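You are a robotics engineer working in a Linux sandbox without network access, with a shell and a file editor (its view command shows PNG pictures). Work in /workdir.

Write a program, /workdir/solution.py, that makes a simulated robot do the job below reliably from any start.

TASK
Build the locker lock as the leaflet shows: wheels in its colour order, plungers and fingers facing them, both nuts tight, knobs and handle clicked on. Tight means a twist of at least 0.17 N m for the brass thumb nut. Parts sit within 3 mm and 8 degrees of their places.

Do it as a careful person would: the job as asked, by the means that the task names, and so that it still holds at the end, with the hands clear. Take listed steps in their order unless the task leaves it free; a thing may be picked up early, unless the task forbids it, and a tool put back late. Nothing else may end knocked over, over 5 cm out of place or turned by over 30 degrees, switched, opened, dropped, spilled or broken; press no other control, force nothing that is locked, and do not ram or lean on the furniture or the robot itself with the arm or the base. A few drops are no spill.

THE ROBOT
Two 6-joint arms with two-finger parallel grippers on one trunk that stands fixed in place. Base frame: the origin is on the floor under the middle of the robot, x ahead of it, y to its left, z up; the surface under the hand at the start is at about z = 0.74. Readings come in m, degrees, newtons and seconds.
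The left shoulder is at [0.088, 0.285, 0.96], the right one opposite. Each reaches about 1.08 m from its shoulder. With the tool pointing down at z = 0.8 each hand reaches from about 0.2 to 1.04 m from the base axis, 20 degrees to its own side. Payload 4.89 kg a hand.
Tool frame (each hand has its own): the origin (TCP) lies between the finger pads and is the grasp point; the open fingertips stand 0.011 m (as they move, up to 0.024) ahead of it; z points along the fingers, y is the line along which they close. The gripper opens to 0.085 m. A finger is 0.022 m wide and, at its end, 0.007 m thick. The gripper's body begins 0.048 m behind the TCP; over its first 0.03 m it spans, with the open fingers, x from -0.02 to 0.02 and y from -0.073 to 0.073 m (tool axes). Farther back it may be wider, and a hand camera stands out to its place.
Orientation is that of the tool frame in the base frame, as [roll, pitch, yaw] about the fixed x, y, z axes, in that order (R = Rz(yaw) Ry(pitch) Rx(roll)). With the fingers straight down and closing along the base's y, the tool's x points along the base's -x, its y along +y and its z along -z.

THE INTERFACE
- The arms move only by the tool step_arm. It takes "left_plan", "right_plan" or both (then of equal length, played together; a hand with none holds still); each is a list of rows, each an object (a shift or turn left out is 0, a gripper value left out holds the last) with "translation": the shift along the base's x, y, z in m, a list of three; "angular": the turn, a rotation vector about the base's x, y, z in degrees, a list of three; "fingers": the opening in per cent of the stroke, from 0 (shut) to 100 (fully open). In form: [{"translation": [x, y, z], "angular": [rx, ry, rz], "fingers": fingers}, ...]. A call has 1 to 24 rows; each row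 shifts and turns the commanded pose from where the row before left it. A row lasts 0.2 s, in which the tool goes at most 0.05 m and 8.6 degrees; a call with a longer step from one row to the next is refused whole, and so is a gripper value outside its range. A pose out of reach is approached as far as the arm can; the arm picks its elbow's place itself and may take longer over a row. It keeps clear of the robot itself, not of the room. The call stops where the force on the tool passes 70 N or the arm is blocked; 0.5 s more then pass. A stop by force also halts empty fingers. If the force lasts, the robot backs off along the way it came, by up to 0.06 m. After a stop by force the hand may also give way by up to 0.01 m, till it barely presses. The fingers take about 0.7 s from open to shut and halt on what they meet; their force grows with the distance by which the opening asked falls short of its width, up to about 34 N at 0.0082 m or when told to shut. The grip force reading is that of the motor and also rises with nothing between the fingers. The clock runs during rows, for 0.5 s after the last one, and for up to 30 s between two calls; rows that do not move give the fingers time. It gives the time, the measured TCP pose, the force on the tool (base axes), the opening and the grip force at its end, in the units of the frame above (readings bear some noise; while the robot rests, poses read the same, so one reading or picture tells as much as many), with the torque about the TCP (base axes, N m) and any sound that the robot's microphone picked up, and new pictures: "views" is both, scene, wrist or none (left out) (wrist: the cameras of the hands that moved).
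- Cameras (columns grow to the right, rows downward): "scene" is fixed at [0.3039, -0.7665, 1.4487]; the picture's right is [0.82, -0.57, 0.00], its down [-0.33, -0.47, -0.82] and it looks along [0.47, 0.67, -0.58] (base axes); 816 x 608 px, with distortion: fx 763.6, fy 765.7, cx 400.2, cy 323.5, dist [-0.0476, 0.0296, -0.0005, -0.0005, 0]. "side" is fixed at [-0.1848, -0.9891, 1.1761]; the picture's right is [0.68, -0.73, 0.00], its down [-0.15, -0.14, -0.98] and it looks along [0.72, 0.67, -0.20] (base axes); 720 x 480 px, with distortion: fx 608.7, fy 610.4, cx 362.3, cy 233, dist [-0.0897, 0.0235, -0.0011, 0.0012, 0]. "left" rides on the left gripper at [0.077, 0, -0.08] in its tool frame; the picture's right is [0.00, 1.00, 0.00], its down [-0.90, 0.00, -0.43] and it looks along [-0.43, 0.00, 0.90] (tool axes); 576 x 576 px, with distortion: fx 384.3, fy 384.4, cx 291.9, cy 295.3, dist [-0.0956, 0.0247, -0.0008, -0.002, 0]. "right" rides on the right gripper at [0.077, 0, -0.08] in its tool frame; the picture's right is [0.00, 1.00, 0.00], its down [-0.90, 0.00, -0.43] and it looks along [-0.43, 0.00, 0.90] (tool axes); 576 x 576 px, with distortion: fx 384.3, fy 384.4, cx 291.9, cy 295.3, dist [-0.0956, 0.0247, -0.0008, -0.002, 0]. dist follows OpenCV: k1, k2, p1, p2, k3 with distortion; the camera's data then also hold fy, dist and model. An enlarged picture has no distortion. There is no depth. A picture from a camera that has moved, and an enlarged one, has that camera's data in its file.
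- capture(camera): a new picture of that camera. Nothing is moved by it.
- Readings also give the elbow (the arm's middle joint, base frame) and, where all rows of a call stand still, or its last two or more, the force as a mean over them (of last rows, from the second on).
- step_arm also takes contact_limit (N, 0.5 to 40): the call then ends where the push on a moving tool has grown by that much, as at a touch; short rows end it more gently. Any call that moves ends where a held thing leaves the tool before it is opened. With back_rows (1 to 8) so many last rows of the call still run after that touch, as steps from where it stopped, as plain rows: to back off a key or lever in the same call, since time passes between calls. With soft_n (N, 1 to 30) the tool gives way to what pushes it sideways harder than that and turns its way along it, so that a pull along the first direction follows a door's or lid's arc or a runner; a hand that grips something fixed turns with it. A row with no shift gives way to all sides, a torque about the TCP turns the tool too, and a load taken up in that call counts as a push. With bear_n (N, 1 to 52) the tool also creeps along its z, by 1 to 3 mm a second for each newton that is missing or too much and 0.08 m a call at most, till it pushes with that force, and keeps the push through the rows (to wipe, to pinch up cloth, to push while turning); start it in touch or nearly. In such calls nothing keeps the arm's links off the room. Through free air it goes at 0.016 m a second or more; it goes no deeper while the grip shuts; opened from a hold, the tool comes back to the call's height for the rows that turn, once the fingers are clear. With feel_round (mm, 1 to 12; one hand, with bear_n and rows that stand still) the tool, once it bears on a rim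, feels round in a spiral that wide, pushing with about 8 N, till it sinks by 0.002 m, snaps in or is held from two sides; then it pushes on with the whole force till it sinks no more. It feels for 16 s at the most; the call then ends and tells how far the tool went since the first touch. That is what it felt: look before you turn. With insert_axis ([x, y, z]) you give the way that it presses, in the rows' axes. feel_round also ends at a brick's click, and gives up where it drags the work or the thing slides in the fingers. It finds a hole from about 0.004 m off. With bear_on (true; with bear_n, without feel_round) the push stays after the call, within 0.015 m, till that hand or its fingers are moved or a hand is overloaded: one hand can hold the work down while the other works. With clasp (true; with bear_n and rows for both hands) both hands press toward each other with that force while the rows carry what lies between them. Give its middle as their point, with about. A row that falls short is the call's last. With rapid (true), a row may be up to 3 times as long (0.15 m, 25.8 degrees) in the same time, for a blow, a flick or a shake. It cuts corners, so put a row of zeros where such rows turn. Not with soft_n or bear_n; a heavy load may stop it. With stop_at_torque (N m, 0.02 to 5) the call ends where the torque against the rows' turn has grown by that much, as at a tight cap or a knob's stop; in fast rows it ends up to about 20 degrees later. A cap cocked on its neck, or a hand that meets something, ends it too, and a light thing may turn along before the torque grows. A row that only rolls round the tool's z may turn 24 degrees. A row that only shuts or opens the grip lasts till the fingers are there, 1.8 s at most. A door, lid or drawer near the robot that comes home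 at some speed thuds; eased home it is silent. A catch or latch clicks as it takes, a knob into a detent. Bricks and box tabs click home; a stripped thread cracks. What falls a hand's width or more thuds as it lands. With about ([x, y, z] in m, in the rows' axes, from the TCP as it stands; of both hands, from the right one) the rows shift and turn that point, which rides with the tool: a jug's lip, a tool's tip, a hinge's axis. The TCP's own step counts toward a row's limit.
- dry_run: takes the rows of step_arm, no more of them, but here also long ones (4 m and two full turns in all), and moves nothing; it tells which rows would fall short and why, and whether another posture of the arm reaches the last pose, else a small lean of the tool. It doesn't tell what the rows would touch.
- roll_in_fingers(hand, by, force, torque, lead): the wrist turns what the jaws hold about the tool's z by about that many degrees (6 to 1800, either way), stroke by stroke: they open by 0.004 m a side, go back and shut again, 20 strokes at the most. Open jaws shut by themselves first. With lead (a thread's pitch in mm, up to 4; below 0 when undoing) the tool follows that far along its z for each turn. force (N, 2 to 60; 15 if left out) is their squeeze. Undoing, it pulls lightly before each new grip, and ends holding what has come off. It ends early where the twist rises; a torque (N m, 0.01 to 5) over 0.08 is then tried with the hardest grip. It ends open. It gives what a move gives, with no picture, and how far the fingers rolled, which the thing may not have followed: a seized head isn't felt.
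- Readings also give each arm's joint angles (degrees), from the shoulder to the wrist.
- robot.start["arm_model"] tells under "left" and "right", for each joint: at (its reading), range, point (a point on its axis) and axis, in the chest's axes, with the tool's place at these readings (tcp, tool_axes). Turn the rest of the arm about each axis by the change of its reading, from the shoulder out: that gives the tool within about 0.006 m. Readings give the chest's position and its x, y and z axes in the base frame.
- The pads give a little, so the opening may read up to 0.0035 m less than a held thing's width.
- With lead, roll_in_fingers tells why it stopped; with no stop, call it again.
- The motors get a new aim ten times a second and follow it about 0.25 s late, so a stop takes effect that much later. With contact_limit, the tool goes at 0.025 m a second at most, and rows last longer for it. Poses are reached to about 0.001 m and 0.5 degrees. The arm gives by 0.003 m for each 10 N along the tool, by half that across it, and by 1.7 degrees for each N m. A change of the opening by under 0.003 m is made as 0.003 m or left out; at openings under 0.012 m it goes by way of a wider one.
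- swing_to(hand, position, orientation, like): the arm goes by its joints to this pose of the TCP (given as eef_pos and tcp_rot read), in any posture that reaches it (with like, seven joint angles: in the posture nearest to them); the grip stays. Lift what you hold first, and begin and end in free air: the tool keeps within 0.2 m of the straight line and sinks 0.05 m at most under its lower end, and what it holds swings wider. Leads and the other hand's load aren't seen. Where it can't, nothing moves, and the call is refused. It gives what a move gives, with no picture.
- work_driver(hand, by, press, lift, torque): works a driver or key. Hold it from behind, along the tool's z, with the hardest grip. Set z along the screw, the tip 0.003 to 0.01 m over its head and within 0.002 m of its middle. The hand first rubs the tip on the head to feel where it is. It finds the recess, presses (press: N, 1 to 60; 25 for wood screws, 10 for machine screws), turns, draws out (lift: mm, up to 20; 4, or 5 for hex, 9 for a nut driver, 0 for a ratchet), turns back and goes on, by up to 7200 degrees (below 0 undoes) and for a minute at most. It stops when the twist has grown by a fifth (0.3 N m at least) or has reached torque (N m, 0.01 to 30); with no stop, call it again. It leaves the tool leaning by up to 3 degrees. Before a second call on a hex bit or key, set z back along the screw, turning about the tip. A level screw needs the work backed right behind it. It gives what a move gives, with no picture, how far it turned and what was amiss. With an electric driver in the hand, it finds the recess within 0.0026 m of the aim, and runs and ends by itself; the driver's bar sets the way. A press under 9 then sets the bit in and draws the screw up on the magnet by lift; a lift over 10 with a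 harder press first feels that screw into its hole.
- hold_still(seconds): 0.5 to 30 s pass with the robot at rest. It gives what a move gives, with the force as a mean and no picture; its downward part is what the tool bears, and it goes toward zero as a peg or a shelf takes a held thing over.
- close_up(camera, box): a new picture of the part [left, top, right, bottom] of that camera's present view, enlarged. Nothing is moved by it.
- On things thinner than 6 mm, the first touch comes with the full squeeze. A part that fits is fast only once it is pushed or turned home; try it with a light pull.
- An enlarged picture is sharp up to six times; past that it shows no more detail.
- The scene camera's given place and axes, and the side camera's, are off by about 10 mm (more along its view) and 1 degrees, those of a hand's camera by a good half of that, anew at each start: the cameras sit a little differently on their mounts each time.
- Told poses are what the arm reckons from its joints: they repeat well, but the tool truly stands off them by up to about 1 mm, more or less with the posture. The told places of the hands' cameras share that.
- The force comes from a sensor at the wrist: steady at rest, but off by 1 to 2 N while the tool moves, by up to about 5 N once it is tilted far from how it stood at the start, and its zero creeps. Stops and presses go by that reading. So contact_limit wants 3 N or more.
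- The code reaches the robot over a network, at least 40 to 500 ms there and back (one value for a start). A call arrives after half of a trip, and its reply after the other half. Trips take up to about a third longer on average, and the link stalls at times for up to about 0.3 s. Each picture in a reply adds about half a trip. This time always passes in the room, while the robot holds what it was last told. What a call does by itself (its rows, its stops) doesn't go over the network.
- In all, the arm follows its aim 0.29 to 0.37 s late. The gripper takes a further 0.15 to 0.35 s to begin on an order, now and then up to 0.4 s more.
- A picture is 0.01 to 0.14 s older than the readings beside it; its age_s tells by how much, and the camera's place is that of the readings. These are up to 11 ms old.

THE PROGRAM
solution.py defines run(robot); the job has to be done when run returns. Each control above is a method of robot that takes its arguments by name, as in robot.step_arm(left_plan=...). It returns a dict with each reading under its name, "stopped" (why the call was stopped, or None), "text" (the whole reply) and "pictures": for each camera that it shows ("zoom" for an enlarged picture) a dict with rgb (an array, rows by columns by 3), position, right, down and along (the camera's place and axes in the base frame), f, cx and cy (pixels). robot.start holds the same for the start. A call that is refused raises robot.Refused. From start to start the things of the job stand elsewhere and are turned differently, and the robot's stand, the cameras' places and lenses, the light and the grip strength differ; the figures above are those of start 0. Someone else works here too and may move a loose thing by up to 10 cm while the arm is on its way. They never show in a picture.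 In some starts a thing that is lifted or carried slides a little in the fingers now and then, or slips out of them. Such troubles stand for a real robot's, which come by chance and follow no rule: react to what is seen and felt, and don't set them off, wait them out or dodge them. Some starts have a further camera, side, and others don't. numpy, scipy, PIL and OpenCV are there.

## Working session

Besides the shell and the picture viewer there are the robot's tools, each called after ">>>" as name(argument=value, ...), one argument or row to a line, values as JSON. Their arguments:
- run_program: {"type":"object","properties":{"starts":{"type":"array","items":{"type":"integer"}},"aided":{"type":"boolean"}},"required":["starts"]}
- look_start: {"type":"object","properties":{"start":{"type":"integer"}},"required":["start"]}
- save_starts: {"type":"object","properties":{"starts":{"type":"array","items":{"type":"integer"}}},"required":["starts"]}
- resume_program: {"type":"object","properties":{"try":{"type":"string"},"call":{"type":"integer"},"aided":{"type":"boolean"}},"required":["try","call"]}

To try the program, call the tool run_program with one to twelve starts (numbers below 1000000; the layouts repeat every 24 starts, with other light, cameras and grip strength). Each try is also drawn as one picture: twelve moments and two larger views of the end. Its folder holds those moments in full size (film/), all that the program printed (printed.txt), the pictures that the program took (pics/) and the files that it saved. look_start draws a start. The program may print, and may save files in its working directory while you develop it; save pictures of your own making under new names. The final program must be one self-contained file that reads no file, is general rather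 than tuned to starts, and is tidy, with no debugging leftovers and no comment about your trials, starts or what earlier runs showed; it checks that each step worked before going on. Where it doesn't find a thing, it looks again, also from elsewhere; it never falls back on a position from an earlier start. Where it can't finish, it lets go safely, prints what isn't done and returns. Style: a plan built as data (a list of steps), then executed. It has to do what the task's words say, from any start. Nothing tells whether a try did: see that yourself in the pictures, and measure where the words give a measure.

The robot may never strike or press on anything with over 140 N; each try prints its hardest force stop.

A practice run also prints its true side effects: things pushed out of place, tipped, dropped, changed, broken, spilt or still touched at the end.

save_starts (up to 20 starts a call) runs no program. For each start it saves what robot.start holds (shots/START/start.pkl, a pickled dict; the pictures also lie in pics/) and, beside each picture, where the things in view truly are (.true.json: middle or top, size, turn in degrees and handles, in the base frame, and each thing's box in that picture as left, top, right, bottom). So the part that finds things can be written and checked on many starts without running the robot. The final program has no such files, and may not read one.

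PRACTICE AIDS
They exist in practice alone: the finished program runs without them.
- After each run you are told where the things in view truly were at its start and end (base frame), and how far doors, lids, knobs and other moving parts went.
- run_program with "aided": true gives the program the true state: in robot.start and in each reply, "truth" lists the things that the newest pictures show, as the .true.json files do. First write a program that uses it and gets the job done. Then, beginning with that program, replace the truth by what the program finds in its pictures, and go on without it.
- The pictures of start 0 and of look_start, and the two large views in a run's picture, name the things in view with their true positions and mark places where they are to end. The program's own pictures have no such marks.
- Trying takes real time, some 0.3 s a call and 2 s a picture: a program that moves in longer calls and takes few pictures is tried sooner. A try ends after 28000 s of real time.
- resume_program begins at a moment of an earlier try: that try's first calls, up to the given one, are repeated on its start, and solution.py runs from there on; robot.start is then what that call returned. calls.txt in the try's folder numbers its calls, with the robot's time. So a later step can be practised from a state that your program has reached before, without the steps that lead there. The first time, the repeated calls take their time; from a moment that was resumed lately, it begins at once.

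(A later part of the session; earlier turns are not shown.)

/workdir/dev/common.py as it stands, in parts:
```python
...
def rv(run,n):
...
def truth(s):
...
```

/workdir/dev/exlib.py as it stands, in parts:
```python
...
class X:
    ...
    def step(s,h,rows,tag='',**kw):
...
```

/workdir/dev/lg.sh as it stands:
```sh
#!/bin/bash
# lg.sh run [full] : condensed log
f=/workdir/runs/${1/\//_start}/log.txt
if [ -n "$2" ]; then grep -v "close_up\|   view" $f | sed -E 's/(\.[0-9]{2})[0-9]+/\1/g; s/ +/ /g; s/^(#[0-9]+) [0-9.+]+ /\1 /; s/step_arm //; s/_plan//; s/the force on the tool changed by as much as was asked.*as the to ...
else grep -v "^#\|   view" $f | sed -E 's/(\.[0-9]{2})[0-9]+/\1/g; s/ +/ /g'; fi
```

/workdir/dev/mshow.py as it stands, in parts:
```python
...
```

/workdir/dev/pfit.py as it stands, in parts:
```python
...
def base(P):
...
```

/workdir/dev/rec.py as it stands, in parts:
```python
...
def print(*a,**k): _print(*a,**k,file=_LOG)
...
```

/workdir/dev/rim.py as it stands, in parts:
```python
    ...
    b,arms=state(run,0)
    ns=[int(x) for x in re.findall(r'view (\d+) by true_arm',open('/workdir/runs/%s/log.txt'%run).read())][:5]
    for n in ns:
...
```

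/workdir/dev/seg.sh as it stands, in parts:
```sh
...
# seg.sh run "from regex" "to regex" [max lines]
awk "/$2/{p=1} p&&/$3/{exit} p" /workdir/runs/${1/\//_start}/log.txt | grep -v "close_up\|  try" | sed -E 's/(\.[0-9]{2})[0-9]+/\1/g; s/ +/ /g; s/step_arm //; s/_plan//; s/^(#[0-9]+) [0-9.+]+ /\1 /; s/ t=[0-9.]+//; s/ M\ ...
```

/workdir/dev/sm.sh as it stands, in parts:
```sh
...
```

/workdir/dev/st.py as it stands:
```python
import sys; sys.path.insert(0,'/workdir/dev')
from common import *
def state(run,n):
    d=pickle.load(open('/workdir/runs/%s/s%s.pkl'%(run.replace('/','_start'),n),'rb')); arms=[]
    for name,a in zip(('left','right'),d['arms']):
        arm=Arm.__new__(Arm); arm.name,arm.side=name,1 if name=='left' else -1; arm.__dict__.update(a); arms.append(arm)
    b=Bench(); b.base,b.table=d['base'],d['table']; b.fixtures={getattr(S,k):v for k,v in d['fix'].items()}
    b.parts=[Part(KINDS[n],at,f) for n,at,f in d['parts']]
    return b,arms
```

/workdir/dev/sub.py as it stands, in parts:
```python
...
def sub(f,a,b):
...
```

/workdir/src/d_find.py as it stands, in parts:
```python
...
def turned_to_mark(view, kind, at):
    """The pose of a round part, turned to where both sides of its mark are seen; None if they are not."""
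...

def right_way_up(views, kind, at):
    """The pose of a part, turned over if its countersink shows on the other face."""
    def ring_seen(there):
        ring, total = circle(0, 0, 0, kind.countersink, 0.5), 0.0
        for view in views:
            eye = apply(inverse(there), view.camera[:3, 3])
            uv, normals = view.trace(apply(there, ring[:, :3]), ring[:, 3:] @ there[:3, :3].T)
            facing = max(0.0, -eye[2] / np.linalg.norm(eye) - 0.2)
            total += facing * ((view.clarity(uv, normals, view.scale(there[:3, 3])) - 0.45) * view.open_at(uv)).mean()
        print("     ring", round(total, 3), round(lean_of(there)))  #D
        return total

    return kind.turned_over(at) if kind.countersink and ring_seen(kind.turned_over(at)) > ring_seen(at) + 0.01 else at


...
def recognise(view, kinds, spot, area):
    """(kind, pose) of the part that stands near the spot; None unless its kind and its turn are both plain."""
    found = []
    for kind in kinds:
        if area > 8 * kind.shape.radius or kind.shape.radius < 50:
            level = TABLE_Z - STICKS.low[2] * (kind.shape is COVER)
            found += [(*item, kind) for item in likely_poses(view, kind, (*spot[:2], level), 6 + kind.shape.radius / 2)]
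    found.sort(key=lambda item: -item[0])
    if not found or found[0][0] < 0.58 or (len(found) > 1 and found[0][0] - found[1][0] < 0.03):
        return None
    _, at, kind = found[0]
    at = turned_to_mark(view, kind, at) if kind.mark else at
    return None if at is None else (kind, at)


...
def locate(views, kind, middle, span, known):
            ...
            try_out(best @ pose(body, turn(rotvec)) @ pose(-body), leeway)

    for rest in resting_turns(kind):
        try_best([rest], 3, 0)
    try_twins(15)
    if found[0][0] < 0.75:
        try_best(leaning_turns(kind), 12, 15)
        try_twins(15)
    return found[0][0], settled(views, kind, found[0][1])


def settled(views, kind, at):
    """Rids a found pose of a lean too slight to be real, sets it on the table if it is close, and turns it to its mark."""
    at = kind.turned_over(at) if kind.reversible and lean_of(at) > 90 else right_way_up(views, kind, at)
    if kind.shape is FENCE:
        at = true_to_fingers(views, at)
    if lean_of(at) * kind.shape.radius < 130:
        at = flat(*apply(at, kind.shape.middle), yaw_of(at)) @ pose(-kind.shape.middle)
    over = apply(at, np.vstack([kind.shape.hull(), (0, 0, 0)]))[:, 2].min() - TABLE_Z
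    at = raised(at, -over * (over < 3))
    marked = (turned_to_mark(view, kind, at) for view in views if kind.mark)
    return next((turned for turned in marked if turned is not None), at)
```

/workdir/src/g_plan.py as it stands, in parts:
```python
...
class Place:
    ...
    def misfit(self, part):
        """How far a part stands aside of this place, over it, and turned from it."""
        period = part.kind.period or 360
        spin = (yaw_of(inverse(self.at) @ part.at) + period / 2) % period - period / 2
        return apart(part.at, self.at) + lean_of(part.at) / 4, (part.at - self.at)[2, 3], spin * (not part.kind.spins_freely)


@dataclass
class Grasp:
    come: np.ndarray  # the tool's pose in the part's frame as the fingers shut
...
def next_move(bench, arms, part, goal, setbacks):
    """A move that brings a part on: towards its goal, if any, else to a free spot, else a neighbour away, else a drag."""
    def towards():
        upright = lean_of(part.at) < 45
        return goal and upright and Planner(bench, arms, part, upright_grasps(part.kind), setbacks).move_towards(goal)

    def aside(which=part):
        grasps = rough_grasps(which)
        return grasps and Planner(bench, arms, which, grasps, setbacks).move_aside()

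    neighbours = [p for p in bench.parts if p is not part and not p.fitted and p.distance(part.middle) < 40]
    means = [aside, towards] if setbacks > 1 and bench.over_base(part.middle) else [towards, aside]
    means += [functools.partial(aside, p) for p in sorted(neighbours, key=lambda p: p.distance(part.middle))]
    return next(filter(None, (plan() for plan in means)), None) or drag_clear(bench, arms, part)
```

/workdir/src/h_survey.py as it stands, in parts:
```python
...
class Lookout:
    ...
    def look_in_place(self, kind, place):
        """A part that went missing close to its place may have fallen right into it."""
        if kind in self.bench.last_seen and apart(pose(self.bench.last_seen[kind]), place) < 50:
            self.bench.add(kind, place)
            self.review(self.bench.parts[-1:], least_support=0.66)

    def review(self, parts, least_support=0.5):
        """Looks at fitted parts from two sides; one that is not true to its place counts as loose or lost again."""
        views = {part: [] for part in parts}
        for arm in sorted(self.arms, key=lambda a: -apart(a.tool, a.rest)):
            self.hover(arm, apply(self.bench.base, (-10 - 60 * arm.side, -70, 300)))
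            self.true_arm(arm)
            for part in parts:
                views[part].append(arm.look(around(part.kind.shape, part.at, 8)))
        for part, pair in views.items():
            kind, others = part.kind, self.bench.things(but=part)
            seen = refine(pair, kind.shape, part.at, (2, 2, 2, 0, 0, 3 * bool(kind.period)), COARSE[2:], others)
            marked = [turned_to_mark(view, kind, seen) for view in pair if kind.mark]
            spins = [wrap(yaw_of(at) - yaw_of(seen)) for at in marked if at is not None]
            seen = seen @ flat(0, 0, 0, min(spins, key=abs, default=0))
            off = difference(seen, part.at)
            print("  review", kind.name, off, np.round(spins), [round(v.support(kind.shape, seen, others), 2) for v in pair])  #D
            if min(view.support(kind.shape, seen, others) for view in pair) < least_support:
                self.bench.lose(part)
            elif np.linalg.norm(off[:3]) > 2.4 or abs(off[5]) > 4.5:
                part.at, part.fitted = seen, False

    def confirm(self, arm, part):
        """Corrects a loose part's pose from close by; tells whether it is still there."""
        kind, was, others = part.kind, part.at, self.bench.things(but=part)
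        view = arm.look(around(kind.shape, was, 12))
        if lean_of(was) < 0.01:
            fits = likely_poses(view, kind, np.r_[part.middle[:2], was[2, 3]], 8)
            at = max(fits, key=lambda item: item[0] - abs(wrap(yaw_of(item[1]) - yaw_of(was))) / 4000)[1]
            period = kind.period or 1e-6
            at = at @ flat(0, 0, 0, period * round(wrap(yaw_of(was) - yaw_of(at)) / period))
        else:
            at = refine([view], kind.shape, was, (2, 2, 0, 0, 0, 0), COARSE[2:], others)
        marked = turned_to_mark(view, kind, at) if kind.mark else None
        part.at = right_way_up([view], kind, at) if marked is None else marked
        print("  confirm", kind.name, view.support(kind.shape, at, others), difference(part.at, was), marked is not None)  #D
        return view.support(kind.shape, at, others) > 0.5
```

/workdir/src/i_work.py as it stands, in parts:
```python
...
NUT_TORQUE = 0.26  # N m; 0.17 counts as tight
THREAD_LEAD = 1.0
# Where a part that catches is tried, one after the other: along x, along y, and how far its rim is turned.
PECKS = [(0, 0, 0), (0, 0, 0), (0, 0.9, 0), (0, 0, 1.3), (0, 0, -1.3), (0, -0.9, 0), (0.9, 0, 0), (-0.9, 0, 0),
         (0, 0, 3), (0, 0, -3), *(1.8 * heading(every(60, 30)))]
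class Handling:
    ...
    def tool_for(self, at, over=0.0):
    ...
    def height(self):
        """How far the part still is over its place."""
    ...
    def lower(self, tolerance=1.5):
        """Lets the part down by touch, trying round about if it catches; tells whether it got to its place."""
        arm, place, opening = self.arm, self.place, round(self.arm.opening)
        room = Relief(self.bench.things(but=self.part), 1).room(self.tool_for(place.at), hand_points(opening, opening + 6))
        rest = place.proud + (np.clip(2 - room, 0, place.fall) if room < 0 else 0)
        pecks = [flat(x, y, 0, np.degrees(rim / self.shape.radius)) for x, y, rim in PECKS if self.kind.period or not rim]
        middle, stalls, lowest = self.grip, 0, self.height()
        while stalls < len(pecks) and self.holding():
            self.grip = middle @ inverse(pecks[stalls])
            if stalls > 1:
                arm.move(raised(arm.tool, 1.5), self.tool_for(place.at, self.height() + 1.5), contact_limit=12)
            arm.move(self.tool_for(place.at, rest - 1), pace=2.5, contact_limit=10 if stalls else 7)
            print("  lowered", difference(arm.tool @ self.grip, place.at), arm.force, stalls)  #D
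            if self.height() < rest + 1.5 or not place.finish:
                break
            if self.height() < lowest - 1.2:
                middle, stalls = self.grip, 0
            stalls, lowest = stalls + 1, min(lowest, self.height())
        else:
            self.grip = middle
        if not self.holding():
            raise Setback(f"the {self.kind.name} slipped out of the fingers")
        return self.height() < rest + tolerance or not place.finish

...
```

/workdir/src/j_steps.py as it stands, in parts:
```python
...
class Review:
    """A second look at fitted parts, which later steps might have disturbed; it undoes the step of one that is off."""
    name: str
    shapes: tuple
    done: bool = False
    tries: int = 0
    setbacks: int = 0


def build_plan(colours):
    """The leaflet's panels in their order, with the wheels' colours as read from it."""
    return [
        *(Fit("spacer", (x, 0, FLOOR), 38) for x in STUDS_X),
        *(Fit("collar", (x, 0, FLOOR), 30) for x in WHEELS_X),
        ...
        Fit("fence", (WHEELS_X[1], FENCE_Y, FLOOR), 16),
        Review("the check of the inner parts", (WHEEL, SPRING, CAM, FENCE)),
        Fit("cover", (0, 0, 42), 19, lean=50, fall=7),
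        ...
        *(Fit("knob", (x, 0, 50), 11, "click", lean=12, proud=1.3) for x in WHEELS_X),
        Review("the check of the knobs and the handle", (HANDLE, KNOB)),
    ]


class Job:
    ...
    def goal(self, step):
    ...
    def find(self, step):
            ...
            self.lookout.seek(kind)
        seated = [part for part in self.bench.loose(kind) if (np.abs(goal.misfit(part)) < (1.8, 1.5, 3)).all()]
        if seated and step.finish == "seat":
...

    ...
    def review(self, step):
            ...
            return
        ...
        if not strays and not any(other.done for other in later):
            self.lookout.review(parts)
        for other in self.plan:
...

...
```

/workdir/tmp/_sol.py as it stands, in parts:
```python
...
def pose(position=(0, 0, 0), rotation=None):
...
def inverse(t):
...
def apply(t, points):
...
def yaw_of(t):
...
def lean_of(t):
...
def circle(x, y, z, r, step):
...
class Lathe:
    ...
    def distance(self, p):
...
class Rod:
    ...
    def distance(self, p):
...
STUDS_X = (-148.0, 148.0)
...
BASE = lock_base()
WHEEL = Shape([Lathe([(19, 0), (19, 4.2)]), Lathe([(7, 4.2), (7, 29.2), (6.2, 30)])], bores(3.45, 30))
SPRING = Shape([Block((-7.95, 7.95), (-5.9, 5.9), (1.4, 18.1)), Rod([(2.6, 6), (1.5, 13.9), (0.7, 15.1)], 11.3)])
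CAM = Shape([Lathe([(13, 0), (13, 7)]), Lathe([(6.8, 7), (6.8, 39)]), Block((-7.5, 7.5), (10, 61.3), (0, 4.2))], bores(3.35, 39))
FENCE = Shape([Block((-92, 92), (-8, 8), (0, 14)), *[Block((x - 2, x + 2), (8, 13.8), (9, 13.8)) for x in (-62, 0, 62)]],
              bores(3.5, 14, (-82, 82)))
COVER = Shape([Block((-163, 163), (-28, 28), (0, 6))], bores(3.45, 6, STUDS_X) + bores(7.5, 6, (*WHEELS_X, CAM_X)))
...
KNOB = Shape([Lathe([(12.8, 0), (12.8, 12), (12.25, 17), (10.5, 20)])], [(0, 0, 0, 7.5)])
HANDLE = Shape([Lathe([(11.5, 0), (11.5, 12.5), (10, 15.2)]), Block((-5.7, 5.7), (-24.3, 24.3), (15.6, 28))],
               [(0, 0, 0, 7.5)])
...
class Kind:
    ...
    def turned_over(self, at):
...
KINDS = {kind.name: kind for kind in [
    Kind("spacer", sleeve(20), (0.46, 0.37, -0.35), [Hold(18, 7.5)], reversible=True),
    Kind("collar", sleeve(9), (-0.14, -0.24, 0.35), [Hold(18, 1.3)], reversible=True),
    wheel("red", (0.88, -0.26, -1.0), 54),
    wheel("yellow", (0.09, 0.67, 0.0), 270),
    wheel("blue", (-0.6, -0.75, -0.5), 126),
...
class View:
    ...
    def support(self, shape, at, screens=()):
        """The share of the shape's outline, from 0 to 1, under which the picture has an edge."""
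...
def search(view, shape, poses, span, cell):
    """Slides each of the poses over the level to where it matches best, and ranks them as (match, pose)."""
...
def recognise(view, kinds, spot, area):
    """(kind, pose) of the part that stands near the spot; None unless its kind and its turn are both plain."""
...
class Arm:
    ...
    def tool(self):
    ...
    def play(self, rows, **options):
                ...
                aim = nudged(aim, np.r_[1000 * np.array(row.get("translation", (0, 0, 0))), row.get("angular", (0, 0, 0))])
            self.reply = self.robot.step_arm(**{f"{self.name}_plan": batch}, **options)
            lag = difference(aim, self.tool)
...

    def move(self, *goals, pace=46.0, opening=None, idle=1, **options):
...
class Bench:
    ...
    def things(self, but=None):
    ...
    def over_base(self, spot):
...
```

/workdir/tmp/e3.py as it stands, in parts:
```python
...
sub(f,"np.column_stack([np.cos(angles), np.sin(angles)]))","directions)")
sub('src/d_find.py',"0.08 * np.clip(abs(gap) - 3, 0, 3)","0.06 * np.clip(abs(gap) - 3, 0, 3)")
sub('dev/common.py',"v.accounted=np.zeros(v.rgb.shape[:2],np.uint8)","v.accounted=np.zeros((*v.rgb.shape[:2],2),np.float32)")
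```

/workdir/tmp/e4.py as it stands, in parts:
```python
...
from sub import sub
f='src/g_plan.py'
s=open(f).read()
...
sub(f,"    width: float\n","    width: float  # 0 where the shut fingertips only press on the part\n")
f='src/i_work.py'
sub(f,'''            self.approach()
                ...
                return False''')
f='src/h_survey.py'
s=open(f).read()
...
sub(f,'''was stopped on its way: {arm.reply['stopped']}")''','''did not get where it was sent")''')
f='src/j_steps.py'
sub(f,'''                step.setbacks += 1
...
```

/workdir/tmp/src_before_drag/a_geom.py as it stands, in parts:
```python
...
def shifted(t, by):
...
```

```bash
cd /workdir/dev; cat > ed1.py <<'E'
from sub import sub
sub('d_find.py','''def right_way_up(views, kind, at):
    """The pose of a part, turned over if its countersink shows on the other face."""
    def ring_seen(there):
        ring, total = circle(0, 0, 0, kind.countersink, 0.5), 0.0
''','''def right_way_up(views, kind, at, known):
    """The pose of a part, turned over if its countersink shows on the other face; far down a stud it is upright."""
    def ring_seen(there):
        if any(shape.distance(apply(inverse(place) @ there, kind.shape.middle)) < 0 for shape, place in known if shape is BASE):
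            return there[2, 2]
        ring, total = circle(0, 0, 0, kind.countersink, 0.5), 0.0
''')
sub('d_find.py','''        if area > 8 * kind.shape.radius or kind.shape.radius < 50:
''','''        if area > kind.shape.radius ** 2 / 8 or kind.shape.radius < 50:
''')
sub('d_find.py','''    _, at, kind = found[0]
    at = turned_to_mark(view, kind, at) if kind.mark else at
    return None if at is None else (kind, at)
''','''    _, at, kind = found[0]
    at = turned_to_mark(view, kind, at) if kind.mark else at
    return None if at is None or kind.shape.distance(apply(inverse(at), spot)) > 18 else (kind, at)
''')
sub('d_find.py','settled(views, kind, found[0][1])','settled(views, kind, found[0][1], known)')
sub('d_find.py','def settled(views, kind, at):','def settled(views, kind, at, known):')
sub('d_find.py','else right_way_up(views, kind, at)','else right_way_up(views, kind, at, known)')
sub('h_survey.py','right_way_up([view], kind, at) if','right_way_up([view], kind, at, others) if')
sub('h_survey.py','''            if min(view.support(kind.shape, seen, others) for view in pair) < least_support:
''','''            if min(filter(None, (view.support(kind.shape, seen, others) for view in pair)), default=0) < least_support:
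''')
sub('g_plan.py','''spin * (not part.kind.spins_freely)
''','''spin * (not part.kind.spins_freely)

    def holds(self, part):
        return (np.abs(self.misfit(part)) < (1.8, 1.5, 3)).all()
''')
sub('g_plan.py','''    means = [aside, towards] if setbacks > 1 and bench.over_base(part.middle) else [towards, aside]
''','''    astray = bench.over_base(part.middle) and not (goal and goal.holds(part))
    means = [aside, towards] if astray and setbacks % 4 > 1 else [towards, aside]
''')
sub('j_steps.py','if (np.abs(goal.misfit(part)) < (1.8, 1.5, 3)).all()]','if goal.holds(part)]')
E
python3 ed1.py; grep -n "cam'" /workdir/runs/02*/log.txt | grep patch | awk '{for(i=1;i<=NF;i++) if($i ~ /^\(.cam/) print $(i-1)}' | sort -n | head -5; python3 -c "
from common import *
print(CAM.radius,FENCE.radius,COVER.radius)"
cat > wy.py <<'E'
from common import *
for run in sys.argv[1:]:
    last={}; print(run)
    moves=[]; n=0
    for l in open('/workdir/runs/%s/log.txt'%run.replace('/','_start')):
        if l.startswith('   view'): n=int(l.split()[1])
        if l.startswith(('MOVE','DROP')): moves.append((n,l.strip()[:34]))
    for f in sorted(glob.glob('/workdir/runs/%s/v/*.pkl'%run.replace('/','_start'))):
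        d=pickle.load(open(f,'rb')); n=int(f[-7:-4])
        for t in d['truth'] or []:
            nm=t.get('name','')
            if 'wheel' in nm:
                y=t.get('turn_deg',t.get('turn',t.get('yaw')))
                z=(t.get('middle') or t.get('top'))[2]
                if z>0.78 and z<0.79 and last.get(nm)!=y and (nm not in last or abs(last[nm]-y)>=1.5):
                    print('  ',n,d['by'],nm,y,[m for k,m in moves if k<n][-1]); last[nm]=y
E
python3 - <<'E'
import pickle
d=pickle.load(open('/workdir/runs/024_start76/v/100.pkl','rb')); print(d['truth'][:2])
E
```

```text
338
489
558
584
665
43.92462293520572 92.9075346783026 165.41463055002117
[{'name': 'white collar', 'centre': [0.85, 0.066, 0.766], 'size': [0.018, 0.018, 0.009], 'yaw': -48.0, 'tilt': 0, 'foot_top_z': [0.762, 0.771]}, {'name': 'red code wheel', 'centre': [0.85, 0.127, 0.786], 'size': [0.038, 0.038, 0.03], 'yaw': -95.0, 'tilt': 0, 'foot_top_z': [0.771, 0.801]}]
```

```bash
cd /workdir/dev; sed -i "s/(t.get('middle') or t.get('top'))/t['centre']/" wy.py; timeout 550 python3 wy.py 024/76 025/91 025/88 025/84 025/86 025/87 025/89 025/90 025/93
```

```text
024/76
   75 inspect red code wheel -95.0 MOVE red wheel left 10.79301838151
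   86 inspect yellow code wheel -90.0 MOVE yellow wheel left 8.079674935
   91 inspect blue code wheel -90.0 MOVE blue wheel right 1.6086103858
   209 inspect yellow code wheel -92.0 MOVE knob right 0.8074279146019048
025/91
   76 inspect red code wheel -90.0 MOVE red wheel left seat 0.0 23.0
   88 inspect yellow code wheel -90.0 MOVE yellow wheel left seat 0.0 23
   93 inspect blue code wheel -90.0 MOVE blue wheel left seat 11.99999
   246 true_arm blue code wheel -93.0 DROP false alarm knob
025/88
   73 inspect red code wheel -91.0 MOVE red wheel left seat 0.0 23.0
   78 inspect yellow code wheel -91.0 MOVE yellow wheel left seat 0.0 23
   83 inspect blue code wheel -89.0 MOVE blue wheel left seat 30.0 23.
   160 inspect red code wheel -81.0 MOVE knob left click 0.0 35.0
025/84
   192 inspect red code wheel -89.0 MOVE cover left seat 0.0 66.0
   192 inspect yellow code wheel -90.0 MOVE cover left seat 0.0 66.0
   192 inspect blue code wheel -89.0 MOVE cover left seat 0.0 66.0
025/86
   77 inspect red code wheel -91.0 MOVE red wheel left seat 8.5377365
   82 inspect yellow code wheel -90.0 MOVE yellow wheel left seat 0.0 23
   87 inspect blue code wheel -90.0 MOVE blue wheel left seat 0.0 23.0
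   137 true_arm red code wheel -93.0 DROP cover 10 15
025/87
   73 inspect red code wheel -90.0 MOVE red wheel left seat 6.0 23.0
   78 inspect yellow code wheel -90.0 MOVE yellow wheel left seat 0.0 23
   83 inspect blue code wheel -91.0 MOVE blue wheel left seat 8.537736
025/89
   84 inspect red code wheel -91.0 MOVE red wheel left seat 0.0 23.0
   87 has_slid yellow code wheel -90.0 MOVE yellow wheel left None 30.0 2
   98 true_arm blue code wheel -90.0 DROP false alarm blue wheel
025/90
   85 inspect red code wheel -90.0 MOVE red wheel left seat 0.0 23.0
   90 inspect yellow code wheel -90.0 MOVE yellow wheel left seat 0.0 23
   96 inspect blue code wheel -90.0 MOVE blue wheel left seat 6.0 23.0
   247 take red code wheel -88.0 MOVE knob left click 0.0 35.0
   248 inspect red code wheel -92.0 MOVE knob left click 0.0 35.0
025/93
   78 inspect red code wheel -91.0 MOVE red wheel left seat 8.5377365
   83 inspect yellow code wheel -90.0 MOVE yellow wheel left seat 18.0 2
   88 inspect blue code wheel -90.0 MOVE blue wheel right seat 0.0 23.
```

```bash
cd /workdir; f=runs/025_start88/log.txt; L=$(grep -n "view 160 by" $f | cut -d: -f1); sed -n "$((L-45)),$((L+2))p" $f | grep -v close_up | sed -E 's/(\.[0-9]{2})[0-9]+/\1/g; s/ +/ /g; s/^(#[0-9]+) [0-9.+]+ /\1 /; s/step_arm //; s/_plan//; s/the force on the tool changed by as much as was asked.*as the tool got/touch/' | tr -d "'," | cut -c1-200; echo; f=runs/024_start76/log.txt; L=$(grep -n "view 75 by" $f | cut -d: -f1); sed -n "$((L-30)),$((L+2))p" $f | grep -v close_up | sed -E 's/(\.[0-9]{2})[0-9]+/\1/g; s/ +/ /g; s/^(#[0-9]+) [0-9.+]+ /\1 /; s/step_arm //; s/_plan//; s/the force on the tool changed by as much as was asked.*as the tool got/touch/' | tr -d "'," | cut -c1-200; grep "review red" $f
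```

```text
 hub [-1.21 0.26] 0.92
#389 {right: 10 contact_limit: 7} t=1026.6 [850.0 -61.3 844.7] [179.9 -0.1 179.7] F[0.5 0.3 -1.7] M[-0.03 0.07 0.01] w12.0/28.9 
 aimed [ 0.52 -0.45 12.75 -0.1 0.16 -0.09]
#390 {right: 7 contact_limit: 7} t=1028.7 [850.1 -61.7 832.8] [179.9 -0.1 179.7] F[0.7 -0.4 1.5] M[0.05 0.16 0.0] w12.0/28.4 
 lowered [ 0.62 -0.85 0.85 -0.1 0.16 -0.09] [ 0.7 -0.4 1.5] 0
#391 {right: 13 contact_limit: 24} t=1031.2 [849.9 -60.9 831.5] [179.9 0.1 179.7] F[-0.4 0.0 1.8] M[-0.05 0.02 0.0] w12.0/29.0 heard: snap | stopped in row 10 (right hand): touch
 pressed snap -0.44 [-0.4 0. 1.8]
#392 {right: 1} t=1032.0 [849.9 -60.9 831.6] [179.9 0.1 179.7] F[0.7 0.4 -0.4] M[-0.06 0.03 -0.01] w12.0/29.1 
#393 {right: 1} t=1033.1 [849.8 -61.0 830.7] [179.9 0.1 179.7] F[0.5 0.2 -0.4] M[-0.05 0.06 0.01] w18.1/0.1 
#394 {right: 6} t=1035.0 [849.8 -61.2 895.7] [179.9 0.1 179.7] F[1.2 -0.3 -1.0] M[0.02 0.19 -0.02] w18.1/0.1 
 view 155 by inspect
 left [ 0.24 -0.15 0. 0. 0. -0.28] 0.80
MOVE knob left click 0.0 35.0 
#396 {right: 17} t=1039.5 [369.7 -311.1 1000.1] [-179.8 0.0 179.8] F[1.7 0.1 -1.1] M[-0.01 0.26 0.0] w18.1/0.0 
#397 {left: 16} t=1043.5 [698.3 -34.6 834.2] [179.8 0.0 -138.1] F[-0.9 1.0 0.2] M[-0.18 -0.13 0.0] w35.5/0.0 
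 view 156 by confirm
 confirm knob 0.82 [-0.91 -0.39 0. 0. 0. -1. ] True
#399 {left: 17 contact_limit: 6} t=1047.7 [698.2 -34.6 768.6] [179.8 -0.1 -139.1] F[-0.9 1.6 0.2] M[-0.25 -0.12 0.0] w35.5/0.1 
#400 {left: 1} t=1049.0 [698.1 -34.6 768.6] [179.7 -0.1 -139.1] F[-1.0 1.6 0.4] M[-0.24 -0.13 0.0] w25.3/29.0 
 view 157 by take
 taken 25.3 0.74 [-0.11 -0.05 0. 0. 0. -3. ] True
#402 {left: 3 contact_limit: 15} t=1050.5 [698.0 -34.5 783.3] [179.8 -0.1 -139.1] F[-0.3 1.1 -0.3] M[-0.19 -0.04 -0.02] w25.3/28.7 
#403 {left: 24} t=1056.4 [805.7 128.5 848.0] [-179.9 0.3 93.0] F[-0.2 0.5 0.2] M[-0.11 -0.04 -0.01] w25.3/28.0 
#404 {left: 5} t=1058.1 [850.8 128.5 867.7] [-180.0 0.3 93.0] F[-0.7 1.2 0.2] M[-0.21 -0.1 -0.01] w25.3/28.7 
 view 158 by has_slid
 held 25.3 0.74 0.77
 view 159 by true_arm
 hub [-0.82 0.01] 0.80
#407 {left: 10 contact_limit: 7} t=1061.4 [851.1 128.6 832.5] [179.7 -0.1 93.0] F[-0.6 0.9 0.7] M[-0.15 -0.09 0.01] w25.3/28.9 
 aimed [ 0.69 -0.02 13.93 0.11 -0.11 0.04]
#408 {left: 7 contact_limit: 7} t=1063.1 [850.9 128.0 828.6] [179.7 -0.1 93.0] F[-0.7 0.7 0.4] M[-0.15 -0.08 0.0] w25.3/28.6 stopped in row 5 (left hand): touch
 lowered [ 0.49 -0.62 10.03 0.11 -0.11 0.04] [-0.7 0.7 0.4] 0
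#409 {left: 5 contact_limit: 10} t=1064.7 [850.3 128.8 819.5] [179.7 0.1 93.0] F[-0.5 -1.8 2.6] M[-0.29 -0.05 0.0] w25.3/28.5 
 lowered [-0.11 0.08 0.93 -0.09 -0.13 0.04] [-0.5 -1.8 2.6] 1
#410 {left: 13 contact_limit: 24} t=1067.6 [850.9 128.3 815.1] [179.8 0.4 93.0] F[-0.6 -2.3 1.0] M[-0.23 -0.05 0.0] w25.3/28.1 heard: snap | stopped in row 11 (left hand): touch
 pressed snap -3.46 [-0.6 -2.3 1. ]
#411 {left: 1} t=1068.5 [850.7 128.4 815.1] [179.7 0.5 93.0] F[0.3 -2.9 0.5] M[-0.31 -0.06 0.01] w25.3/28.6 
#412 {left: 1} t=1070.1 [850.7 128.3 815.1] [179.7 0.6 93.0] F[-0.3 0.7 0.2] M[-0.13 -0.05 0.0] w31.2/0.0 
#413 {left: 6} t=1072.0 [849.8 130.0 880.0] [-179.9 0.2 93.0] F[-0.4 0.9 -0.4] M[-0.17 -0.04 -0.01] w31.2/0.0 
 view 160 by inspect
 left [-0.35 -0.18 0. 0. 0. 0. ] 0.75
MOVE knob right click 11.99 35.0 

#150 {left: 6} t=268.0 [842.4 6.7 852.8] [180.0 6.2 164.9] F[0.2 0.6 -0.3] M[-0.07 0.02 -0.02] w23.6/0.0 
 view 70 by inspect
 left [0.14 0.18 0. 0. 0. 0. ] 0.84
MOVE red wheel left 10.79 seat 30.0 23.0 
#152 {left: 9} t=271.3 [966.1 24.3 832.1] [-180.0 30.0 153.5] F[0.6 1.2 0.9] M[-0.08 0.16 -0.11] w23.6/0.0 
 view 71 by confirm
 confirm red wheel 0.92 [-0.71 -0.02 0. 0. 0. 2. ] True
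#154 {left: 17 contact_limit: 6} t=275.8 [994.1 9.3 776.0] [180.0 29.9 155.5] F[0.6 1.2 1.2] M[-0.1 0.18 -0.1] w23.6/0.1 
#155 {left: 1} t=277.3 [994.1 9.3 776.2] [-180.0 29.9 155.4] F[0.7 1.3 1.6] M[-0.12 0.19 -0.11] w13.3/43.7 
 view 72 by take
 taken 13.29 0.80 [ 0.27 -0.21 0. 0. -0. 3. ] True
#157 {left: 3 contact_limit: 15} t=279.0 [994.1 9.3 791.2] [-180.0 29.9 155.5] F[1.5 1.1 0.5] M[-0.08 0.27 -0.14] w13.3/43.6 
#158 {left: 24} t=285.2 [846.1 120.5 839.4] [179.9 30.0 -115.4] F[0.6 -1.5 -1.3] M[0.27 0.02 0.06] w13.3/43.5 
 view 73 by has_slid
 held 13.29 0.81 0.76
 view 74 by true_arm
 base [0.04 0.58] 0.77
#161 {left: 4 contact_limit: 7} t=287.5 [846.7 120.7 830.7] [179.9 30.0 -115.4] F[0.2 -1.2 -0.6] M[0.18 0.0 0.03] w13.3/44.4 
 aimed [ 0.01 -0.53 23.33 0.11 0.06 0.11]
#162 {left: 11 contact_limit: 7} t=290.4 [847.1 121.2 807.2] [179.9 30.2 -115.4] F[1.4 1.3 0.6] M[0.39 0.04 0.09] w13.3/44.0 
 lowered [ 0.47 0.09 -0.14 0.29 -0.02 0.11] [1.4 1.3 0.6] 0
#163 {left: 1} t=291.4 [847.1 121.2 807.3] [179.9 30.2 -115.4] F[1.0 -0.8 -0.5] M[0.26 0.07 0.09] w13.3/44.1 
#164 {left: 1} t=293.2 [847.1 121.2 807.3] [179.9 30.2 -115.4] F[1.1 -1.7 -0.8] M[0.25 0.11 0.11] w18.9/0.1 
#165 {left: 6} t=295.2 [833.1 91.1 863.7] [179.9 30.2 -115.4] F[0.4 -0.9 -1.3] M[0.2 -0.01 0.01] w19.2/0.1 
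 view 75 by inspect
 left [0.4 0.07 0. 0. 0. 0. ] 0.91
MOVE yellow wheel left 6.29 seat 18.00 23.0 
  review red wheel [ 0.33 -0.09 -0.49 -0.   -0.   -4.  ] [-4. -4.] [0.88, 0.8]
  review red wheel [ 0.44  0.1  -0.67 -0.   -0.   -4.  ] [-4. -4.] [0.87, 0.79]
```

```bash
cd /workdir/dev; cat > wy2.py <<'E'
import re,glob,pickle,numpy as np
np.set_printoptions(precision=1,suppress=True)
def tr(run,n):
    try: return pickle.load(open('/workdir/runs/%s/v/%03d.pkl'%(run,n),'rb'))['truth'] or []
    except Exception: return []
rows=[]
for f in sorted(glob.glob('/workdir/runs/*/log.txt')):
    run=f.split('/')[-2]; txt=open(f).read()
    for blk in txt.split('MOVE ')[1:]:
        if not blk.startswith(('knob','handle')) or 'pressed snap' not in blk: continue
        a=re.findall(r'view (\d+) by true_arm',blk.split('pressed')[0]); b=re.findall(r'view (\d+) by inspect',blk)
        if not a or not b: continue
        A,B=tr(run,int(a[-1])),tr(run,int(b[0]))
        if not A: continue
        pre=blk.split('aimed')[0].strip().split('\n')[-1]
        F0=np.array(eval(re.search(r'F(\[.*?\])',pre).group(1))); pos=np.array(eval(re.search(r't=\S+ (\[.*?\])',pre).group(1)))
        low=re.findall(r'lowered \[(.*?)\] \[(.*?)\]',blk)
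        F=np.array(low[-1][1].split(),float)-F0; off=np.array(low[-1][0].split(),float)
        key='wheel' if blk.startswith('knob') else 'cam'
        def w(T): 
            c=[t for t in T if key in t['name'] and abs(t['centre'][1]*1000-pos[1])<15]
            return c[0] if c else None
        if w(A) and w(B): rows.append((abs(w(B)['yaw']-w(A)['yaw']),run,w(A)['name'],w(A)['yaw'],w(B)['yaw'],len(low),F[:2],off[:2]))
rows.sort(key=lambda r:-r[0])
print(len(rows), [sum(r[0]==k for r in rows) for k in range(11)])
for r in rows[:14]: print(*r)
print()
for r in sorted(rows,key=lambda r:-np.linalg.norm(r[6]))[:14]: print(*r)
print()
print([ (r[0],r[5]) for r in rows if r[5]>1])
E
timeout 550 python3 wy2.py
```

```text
90 [65, 21, 3, 0, 0, 0, 0, 0, 0, 0, 1]
10.0 025_start88 red code wheel -91.0 -81.0 2 [ 0.1 -2.7] [-0.1  0.1]
2.0 024_start74 blue code wheel -107.0 -109.0 1 [0.2 0.6] [-0.1  0.3]
2.0 024_start76 yellow code wheel -90.0 -92.0 2 [-0.1  0.1] [ 0.1 -0.2]
2.0 024_start80 blue code wheel -90.0 -88.0 1 [-0.9 -0.5] [ 0.4 -0.1]
1.0 017_start12 blue code wheel -90.0 -89.0 5 [0.8 0.2] [-0.5  0.3]
1.0 017_start14 red code wheel -90.0 -89.0 2 [1.1 0.3] [-0.1  0.5]
1.0 017_start14 blue code wheel -90.0 -89.0 2 [0.3 0.8] [ 0.2 -0.1]
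1.0 017_start21 red code wheel -90.0 -91.0 1 [-0.3 -0.2] [0.2 0.2]
1.0 017_start22 red code wheel -89.0 -90.0 1 [ 0.2 -0.2] [ 0.7 -0.4]
1.0 017_start22 yellow code wheel -91.0 -92.0 1 [-0.3 -0.1] [-0.   0.4]
1.0 021_start49 red code wheel -90.0 -91.0 1 [-0.4  0.3] [ 0.4 -0. ]
1.0 021_start49 blue code wheel -90.0 -89.0 1 [ 0.7 -0.5] [ 0.2 -0.2]
1.0 024_start74 steel latch cam -89.0 -90.0 1 [-0.8 -0.6] [0.4 0.3]
1.0 024_start74 yellow code wheel -84.0 -83.0 1 [0.3 0.1] [-0.4 -0.2]

0.0 021_start49 steel latch cam -91.0 -91.0 32 [ 0.5 -4.2] [ 0.5 -0.9]
1.0 025_start82 blue code wheel -90.0 -89.0 2 [ 0.4 -3.7] [0.1 0.1]
0.0 016_start3 steel latch cam -90.0 -90.0 1 [ 2.5 -1.2] [0.9 0. ]
10.0 025_start88 red code wheel -91.0 -81.0 2 [ 0.1 -2.7] [-0.1  0.1]
0.0 025_start93 steel latch cam -90.0 -90.0 1 [2.5 0.3] [ 0.2 -0.2]
0.0 017_start12 yellow code wheel -91.0 -91.0 2 [0.2 2. ] [-0.3 -0.3]
0.0 024_start72 blue code wheel -90.0 -90.0 3 [-1.1  1.2] [-0.2  0.2]
0.0 025_start84 steel latch cam -91.0 -91.0 1 [ 1.3 -0.7] [0.2 0.2]
1.0 025_start87 red code wheel -90.0 -91.0 1 [-0.3  1.4] [ 0.5 -0.3]
0.0 024_start72 red code wheel -90.0 -90.0 2 [ 1.3 -0.2] [-0.4  0.1]
0.0 017_start22 blue code wheel -90.0 -90.0 3 [-0.9 -0.9] [-0.5 -0.3]
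0.0 024_start72 steel latch cam -90.0 -90.0 3 [1.2 0.4] [ 0.1 -0.1]
1.0 017_start14 red code wheel -90.0 -89.0 2 [1.1 0.3] [-0.1  0.5]
0.0 024_start75 blue code wheel -89.0 -89.0 1 [-0.3 -1.1] [-0.6  0.3]

[(10.0, 2), (2.0, 2), (1.0, 5), (1.0, 2), (1.0, 2), (1.0, 2), (0.0, 2), (0.0, 3), (0.0, 32), (0.0, 2), (0.0, 3), (0.0, 2), (0.0, 3), (0.0, 2), (0.0, 2), (0.0, 3), (0.0, 3)]
```

```bash
cd /workdir/dev; python3 wy.py 024/74; ./sm.sh 024/74 2>/dev/null; cd ..; dev/sm.sh 024/74; grep "review.*wheel" runs/024_start74/log.txt; for k in knob wheel spring cam handle; do echo $k; grep -h "review.*$k" runs/0{17,20,21,24,25}*/log.txt | sed -E 's/.*[a-z] \[([^]]*)\].*/\1/' | awk '{printf "%.0f\n", ($6<0?-$6:$6)}' | sort -n | uniq -c | awk '{printf "%s:%s ",$2,$1}'; echo; done
```

```text
024/74
   75 inspect red code wheel -91.0 MOVE red wheel left 1.500131462186
   80 inspect yellow code wheel -90.0 MOVE yellow wheel left 3.234349273
   83 has_slid blue code wheel -90.0 MOVE blue wheel left 8.39910294876
   162 haunts yellow code wheel -84.0 MOVE cover right 11.95686165478232
   162 haunts blue code wheel -107.0 MOVE cover right 11.95686165478232
   225 inspect blue code wheel -109.0 MOVE knob right 0.0912563328398197


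DROP cover 5 15: {cover slip} ex0.81(949,-125,754 L4) ex0.86(949,-125,754 L4) REV M:cover {right arm stop} ex0.71(875,1,782 L0) ex0.74(876,1,782 L0) M:coverR {cover is not as it was last seen} M:coverR ex0.98(657,103,743 L0) M:cover OK

  review blue wheel [-0.11  0.09  0.13  0.    0.    0.  ] [0. 1.] [0.94, 0.82]
  review red wheel [-0.12  0.21  0.37  0.    0.    0.  ] [0. 0.] [0.83, 0.87]
  review yellow wheel [0.23 0.98 0.22 0.   0.   0.  ] [ 0. -1.] [0.86, 0.84]
  review blue wheel [-0.1   0.11  0.16  0.    0.    1.  ] [ 1. -1.] [0.81, 0.93]
  review red wheel [-0.08  0.28  0.27  0.    0.    0.  ] [0. 0.] [0.86, 0.84]
  review yellow wheel [0.3  1.03 0.12 0.   0.   0.  ] [-1.  0.] [0.83, 0.86]
knob
0:47 1:49 2:21 3:11 4:1 
wheel
0:172 1:102 2:18 3:3 4:2 7:2 27:1 30:1 84:1 118:1 121:2 
spring
0:197 1:101 2:4 3:1 
cam
0:84 1:16 
handle
0:19 1:16 2:4 
```

```bash
cd /workdir/dev; cat > ed2.py <<'E'
from sub import sub
sub('j_steps.py','''    shapes: tuple
    done: bool''','''    shapes: tuple
    most_turn: float
    done: bool''')
sub('j_steps.py','(WHEEL, SPRING, CAM, FENCE)),','(WHEEL, SPRING, CAM, FENCE), most_turn=3.5),')
sub('j_steps.py','(HANDLE, KNOB)),','(HANDLE, KNOB), most_turn=5.5),')
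sub('j_steps.py','self.lookout.review(parts)','self.lookout.review(parts, step.most_turn)')
sub('h_survey.py','self.review(self.bench.parts[-1:], least_support=0.66)','self.review(self.bench.parts[-1:], most_turn=4.5, least_support=0.66)')
sub('h_survey.py','def review(self, parts, least_support=0.5):','def review(self, parts, most_turn, least_support=0.5):')
sub('h_survey.py','abs(off[5]) > 4.5:','abs(off[5]) > most_turn:')
sub('i_work.py','''        """Lets the part down by touch, trying round about if it catches; tells whether it got to its place."""
''','''        """Lets the part down by touch, trying round about if it catches; tells whether it got to its place.

        On a hub it stops halfway and gives way to any push from the side, which would turn the hub.
        """
''')
sub('i_work.py','''        middle, stalls, lowest = self.grip, 0, self.height()
''','''        middle, stalls, lowest, unloaded = self.grip, 0, self.height(), arm.force
''')
sub('i_work.py','''            arm.move(self.tool_for(place.at, rest - 1), pace=2.5, contact_limit=10 if stalls else 7)
''','''            halfway = place.finish == "click" and lowest > place.depth - 2.5
            level = place.depth - 4 if halfway else rest - 1
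            arm.move(self.tool_for(place.at, level), pace=2.5, idle=1 + 2 * halfway, contact_limit=10 if stalls else 7)
''')
sub('i_work.py','''                middle, stalls = self.grip, 0
''','''                give = halfway * np.clip(GIVE * (arm.force - unloaded), -1, 1) * (1, 1, 0)
                middle, stalls = shifted(self.grip, -give @ arm.tool[:3, :3]), 0
''')
sub('i_work.py','''THREAD_LEAD = 1.0
''','''THREAD_LEAD = 1.0
GIVE = 0.3  # mm for each newton
''')
E
python3 ed2.py; sed -n '/def lower/,/def screw/p' ../src/i_work.py; grep -n "^def shifted" -A4 ../src/a_geom.py; cat p1.py | head -40
```

```text
    def lower(self, tolerance=1.5):
        """Lets the part down by touch, trying round about if it catches; tells whether it got to its place.

        On a hub it stops halfway and gives way to any push from the side, which would turn the hub.
        """
        arm, place, opening = self.arm, self.place, round(self.arm.opening)
        room = Relief(self.bench.things(but=self.part), 1).room(self.tool_for(place.at), hand_points(opening, opening + 6))
        rest = place.proud + (np.clip(2 - room, 0, place.fall) if room < 0 else 0)
        pecks = [flat(x, y, 0, np.degrees(rim / self.shape.radius)) for x, y, rim in PECKS if self.kind.period or not rim]
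        middle, stalls, lowest, unloaded = self.grip, 0, self.height(), arm.force
        while stalls < len(pecks) and self.holding():
            self.grip = middle @ inverse(pecks[stalls])
            if stalls > 1:
                arm.move(raised(arm.tool, 1.5), self.tool_for(place.at, self.height() + 1.5), contact_limit=12)
            halfway = place.finish == "click" and lowest > place.depth - 2.5
            level = place.depth - 4 if halfway else rest - 1
            arm.move(self.tool_for(place.at, level), pace=2.5, idle=1 + 2 * halfway, contact_limit=10 if stalls else 7)
            print("  lowered", difference(arm.tool @ self.grip, place.at), arm.force, stalls)  #D
            if self.height() < rest + 1.5 or not place.finish:
                break
            if self.height() < lowest - 1.2:
                give = halfway * np.clip(GIVE * (arm.force - unloaded), -1, 1) * (1, 1, 0)
                middle, stalls = shifted(self.grip, -give @ arm.tool[:3, :3]), 0
            stalls, lowest = stalls + 1, min(lowest, self.height())
        else:
            self.grip = middle
        if not self.holding():
            raise Setback(f"the {self.kind.name} slipped out of the fingers")
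        return self.height() < rest + tolerance or not place.finish

    def screw(self):
49:def shifted(t, by):
50-    return pose(by) @ t
51-
52-
53-def raised(t, by):
from common import *
import time,types
BASEY={11:130,3:130,13:-21,12:90,7:-10,8:10,21:-30,22:-35}
def world(s):
    rob=types.SimpleNamespace(start=pickle.load(open('/workdir/shots/%d/start.pkl'%s,'rb')))
    arms=[Arm(rob,'left'),Arm(rob,'right')]
    b=Bench(); b.base=flat(850,BASEY.get(s,30),740,-90); b.fixtures={BASE:b.base,LEAFLET_STAND:b.base@flat(0,235,0)}
    arms[0].wall=b.base@flat(-612,0,0,90)
    for T in truth(s):
        k=[k for k in KINDS.values() if all(w in T['name'] for w in k.name.split())][0]
        c=np.array(T['centre'])*1000
        b.parts.append(Part(k,flat(c[0],c[1],T['foot_top_z'][0]*1000,T['yaw'])@pose(-k.shape.middle*(1,1,0))))
        if k.name=='cover': b.fixtures[STICKS]=b.parts[-1].at
    return b,arms
def desc(m):
    g=m.grasp.come; sk=yaw_of(g@inverse(m.grasp.held)); cant=np.degrees(np.arcsin(g[2,1])); 
    return '%s%.0f%s'%(m.arm.name[0],180-lean_of(g),('c%.0f'%abs(cant) if abs(cant)>1 else '')+('s%.0f'%sk if abs(sk)>1 else '')+('@%.0f'%apply(m.grasp.held,(0,0,15))[0] if m.part.kind.shape.radius>50 else '')+'R'*m.grasp.rough)
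if __name__=='__main__':
  for s in map(int,sys.argv[1:]):
    b,arms=world(s); t=time.time(); line=[]
    for st in build_plan(['red','yellow','blue']):
        if not isinstance(st,Fit): continue
        k=KINDS[st.name]
        if not b.loose(k): continue
        p=b.loose(k)[0]; goal=Place(b.base@pose(st.seat),st.depth,st.lean,st.fall,st.proud,st.finish); d=[]
        for n in range(3):
            m=next_move(b,arms,p,goal,0)
            if m is None: d.append('FAIL%s'%p.at[:2,3]); break
            d.append(desc(m)); p.at=m.place.at
            if m.place.finish: break
        p.at=goal.at;p.fitted=True
        if len(d)>1 or len(d[0])>3 or k.name in ('cover','fence'): line.append(k.name.split()[-1][:3]+':'+'>'.join(d))
    print(s,' '.join(line),'%.0fs'%(time.time()-t),flush=True)
```

```bash
cd /workdir/dev; export OMP_NUM_THREADS=1; (timeout 280 python3 p1.py 0 1 2 3 4 5 6 7 8 9 10 11 > ../tmp/pa.txt 2>&1 &) ; timeout 280 python3 p1.py 12 13 14 15 16 17 18 19 20 21 22 23 > ../tmp/pb.txt 2>&1; sleep 5; cat ../tmp/pa.txt ../tmp/pb.txt | awk '{print $1, ($0 ~ /FAIL/ ? $0 : "ok"), $NF}' | tr '\n' ';'; cat > t_rec.py <<'E'
from common import *
import re
bad=0;tot=0
for run in ['025_start85','017_start13','025_start84','025_start94','025_start86']:
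    n=None
    for l in open('/workdir/runs/%s/log.txt'%run):
        if l.startswith('MOVE'): break
        m=re.match(r'   view (\d+) by scan',l)
        if m: n=int(m.group(1))
        m=re.match(r"  patch \[(.*?)\] (\d+) \('(cover|fence|cam)', array\(\[(.*?)\]\), (-?\d+)\)",l)
        if m:
            r=recognise(rv(run,n),[KINDS[m.group(3)]],np.r_[[float(x) for x in m.group(1).split()],750],int(m.group(2)))
            print(run,n,m.group(3),m.group(4),r and r[1][:2,3])
from st import state
b,arms=state('025/94','16x') if os.path.exists('/workdir/runs/025_start94/s16x.pkl') else state('025/94','15x')
k=KINDS['nut']
for x in STUDS_X:
    at=b.base@pose((x,0,48))
    print(lean_of(right_way_up([],k,at,b.things())),lean_of(right_way_up([],k,k.turned_over(at),b.things())))
E
timeout 200 python3 t_rec.py
```

```text
0 ok 10s;1 ok 3s;2 ok 5s;3 ok 1s;4 ok 3s;5 ok 5s;6 ok 5s;7 ok 5s;8 ok 4s;12 ok 10s;13 ok 4s;14 ok 4s;15 ok 3s;16 ok 4s;17 ok 4s;18 ok 2s;19 ok 3s;20 ok 3s;21 ok 1s;22 ok 5s;23 ok 4s;025_start85 20 cam 608.16, -16.99 [608.16 -16.99]
025_start85 22 cover 1060.37,  -51.08 None
025_start85 28 fence 1018.13,  371.61 [1018.13  371.61]
025_start85 37 cover  975.87, -195.67 [ 975.87 -195.67]
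017_start13 19 cam 608.96, -18.74 [608.96 -18.75]
017_start13 21 cover 1061.08,  -68.61 None
017_start13 26 fence 1019.94,  369.4  [1019.94  369.4 ]
017_start13 33 cover  976.78, -198.12 [ 976.78 -198.12]
025_start84 21 cam 671.12, 125.96 [671.12 125.96]
025_start84 24 fence 863.97, 319.48 [863.97 319.48]
025_start84 30 fence 896.35, 439.31 [896.35 439.31]
025_start84 33 cover 987.08, -55.39 [987.08 -55.39]
025_start94 30 fence 1022.29,  355.31 [1022.29  355.31]
025_start94 36 cover 1001.5 , -290.38 [1001.5  -290.38]
025_start94 37 cam  829.91, -294.17 [ 829.91 -294.17]
025_start86 20 fence 949.29, 311.2  [949.3 311.2]
025_start86 36 cover  983.09, -180.49 [ 983.09 -180.49]
025_start86 39 cam  642.48, -350.28 [ 642.48 -350.28]
0.0 0.0
0.0 0.0
```

```bash
cd /workdir/dev; export OMP_NUM_THREADS=1; cat ../tmp/pa.txt | tail -3; python3 - <<'E'
from common import *
import collections
for f in sorted(glob.glob('/workdir/runs/0[12]*/s0.pkl')):
    d=pickle.load(open(f,'rb')); c=collections.Counter(n for n,_,_ in d['parts'])
    want={'spacer':2,'collar':3,'click spring':3,'nut':2,'knob':3}
    ex={n:k for n,k in c.items() if k!=want.get(n,1)}
    if ex or len(d['parts'])!=20: print(f[14:],len(d['parts']),ex)
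d=pickle.load(open('/workdir/runs/025_start84/s0.pkl','rb'))
print([(at[:2,3],yaw_of(at)) for n,at,_ in d['parts'] if n=='fence'])
print([t for t in truth(12) if 'fence' in t['name']])
E
grep -n "fence" ../runs/025_start84/log.txt | head -12 | cut -c1-150; python3 mshow.py 2 0.8 025/84:24,30
```

```text
7 whe:r48>r0 spr:l36>l0 spr:l12>r0 fen:l12@-37 cov:r11c9@4 5s
8 fen:l0@31 cov:r9c9@5 4s
9 spr:l30>l0 fen:l42s-15@21>r0@31 cov:r11c11@15 22s
016_start13/s0.pkl 21 {'cover': 2}
017_start13/s0.pkl 21 {'cover': 2}
025_start84/s0.pkl 21 {'fence': 2}
025_start85/s0.pkl 21 {'cover': 2}
025_start89/s0.pkl 21 {'cam': 2}
[(array([863.97, 319.48]), np.float64(-105.26000258249456)), (array([896.35, 439.31]), np.float64(-105.27042517480325))]
[{'name': 'brass fence bar', 'centre': [0.883, 0.379, 0.747], 'size': [0.184, 0.022, 0.014], 'yaw': -105.0, 'tilt': 0, 'foot_top_z': [0.74, 0.754], 'box': [175, 395, 269, 479]}]
85:  patch [862.01 314.26] 1335 ('fence', array([863.97, 319.48]), -105)
104:  patch [893.65 441.39] 1397 ('fence', array([896.35, 439.31]), -105)
576:MOVE fence left seat 0.0 26.0 
581:  confirm fence 0.26409742404645864 [ 0.57 -8.01  0.    0.    0.    4.15] False
583:SETBACK the fence is not as it was last seen
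584:MOVE fence left seat 0.0 26.0 
588:  confirm fence 0.47881910612518225 [-0.61  0.11  0.    0.    0.   -0.06] False
590:SETBACK the fence is not as it was last seen
632:  examine fence [879.78 380.17 750.  ] 103 0.886144246575795 [882.27 378.41 747.  ] 0.0 -105.28032768003752
633:MOVE fence left seat 6.0 26.0 
638:  confirm fence 0.9177446649212876 [-0.08 -0.31  0.    0.    0.    0.  ] False
711:  review fence [ 0.81  0.36  0.01 -0.   -0.   -0.04] [] [0.97, 0.91]
```

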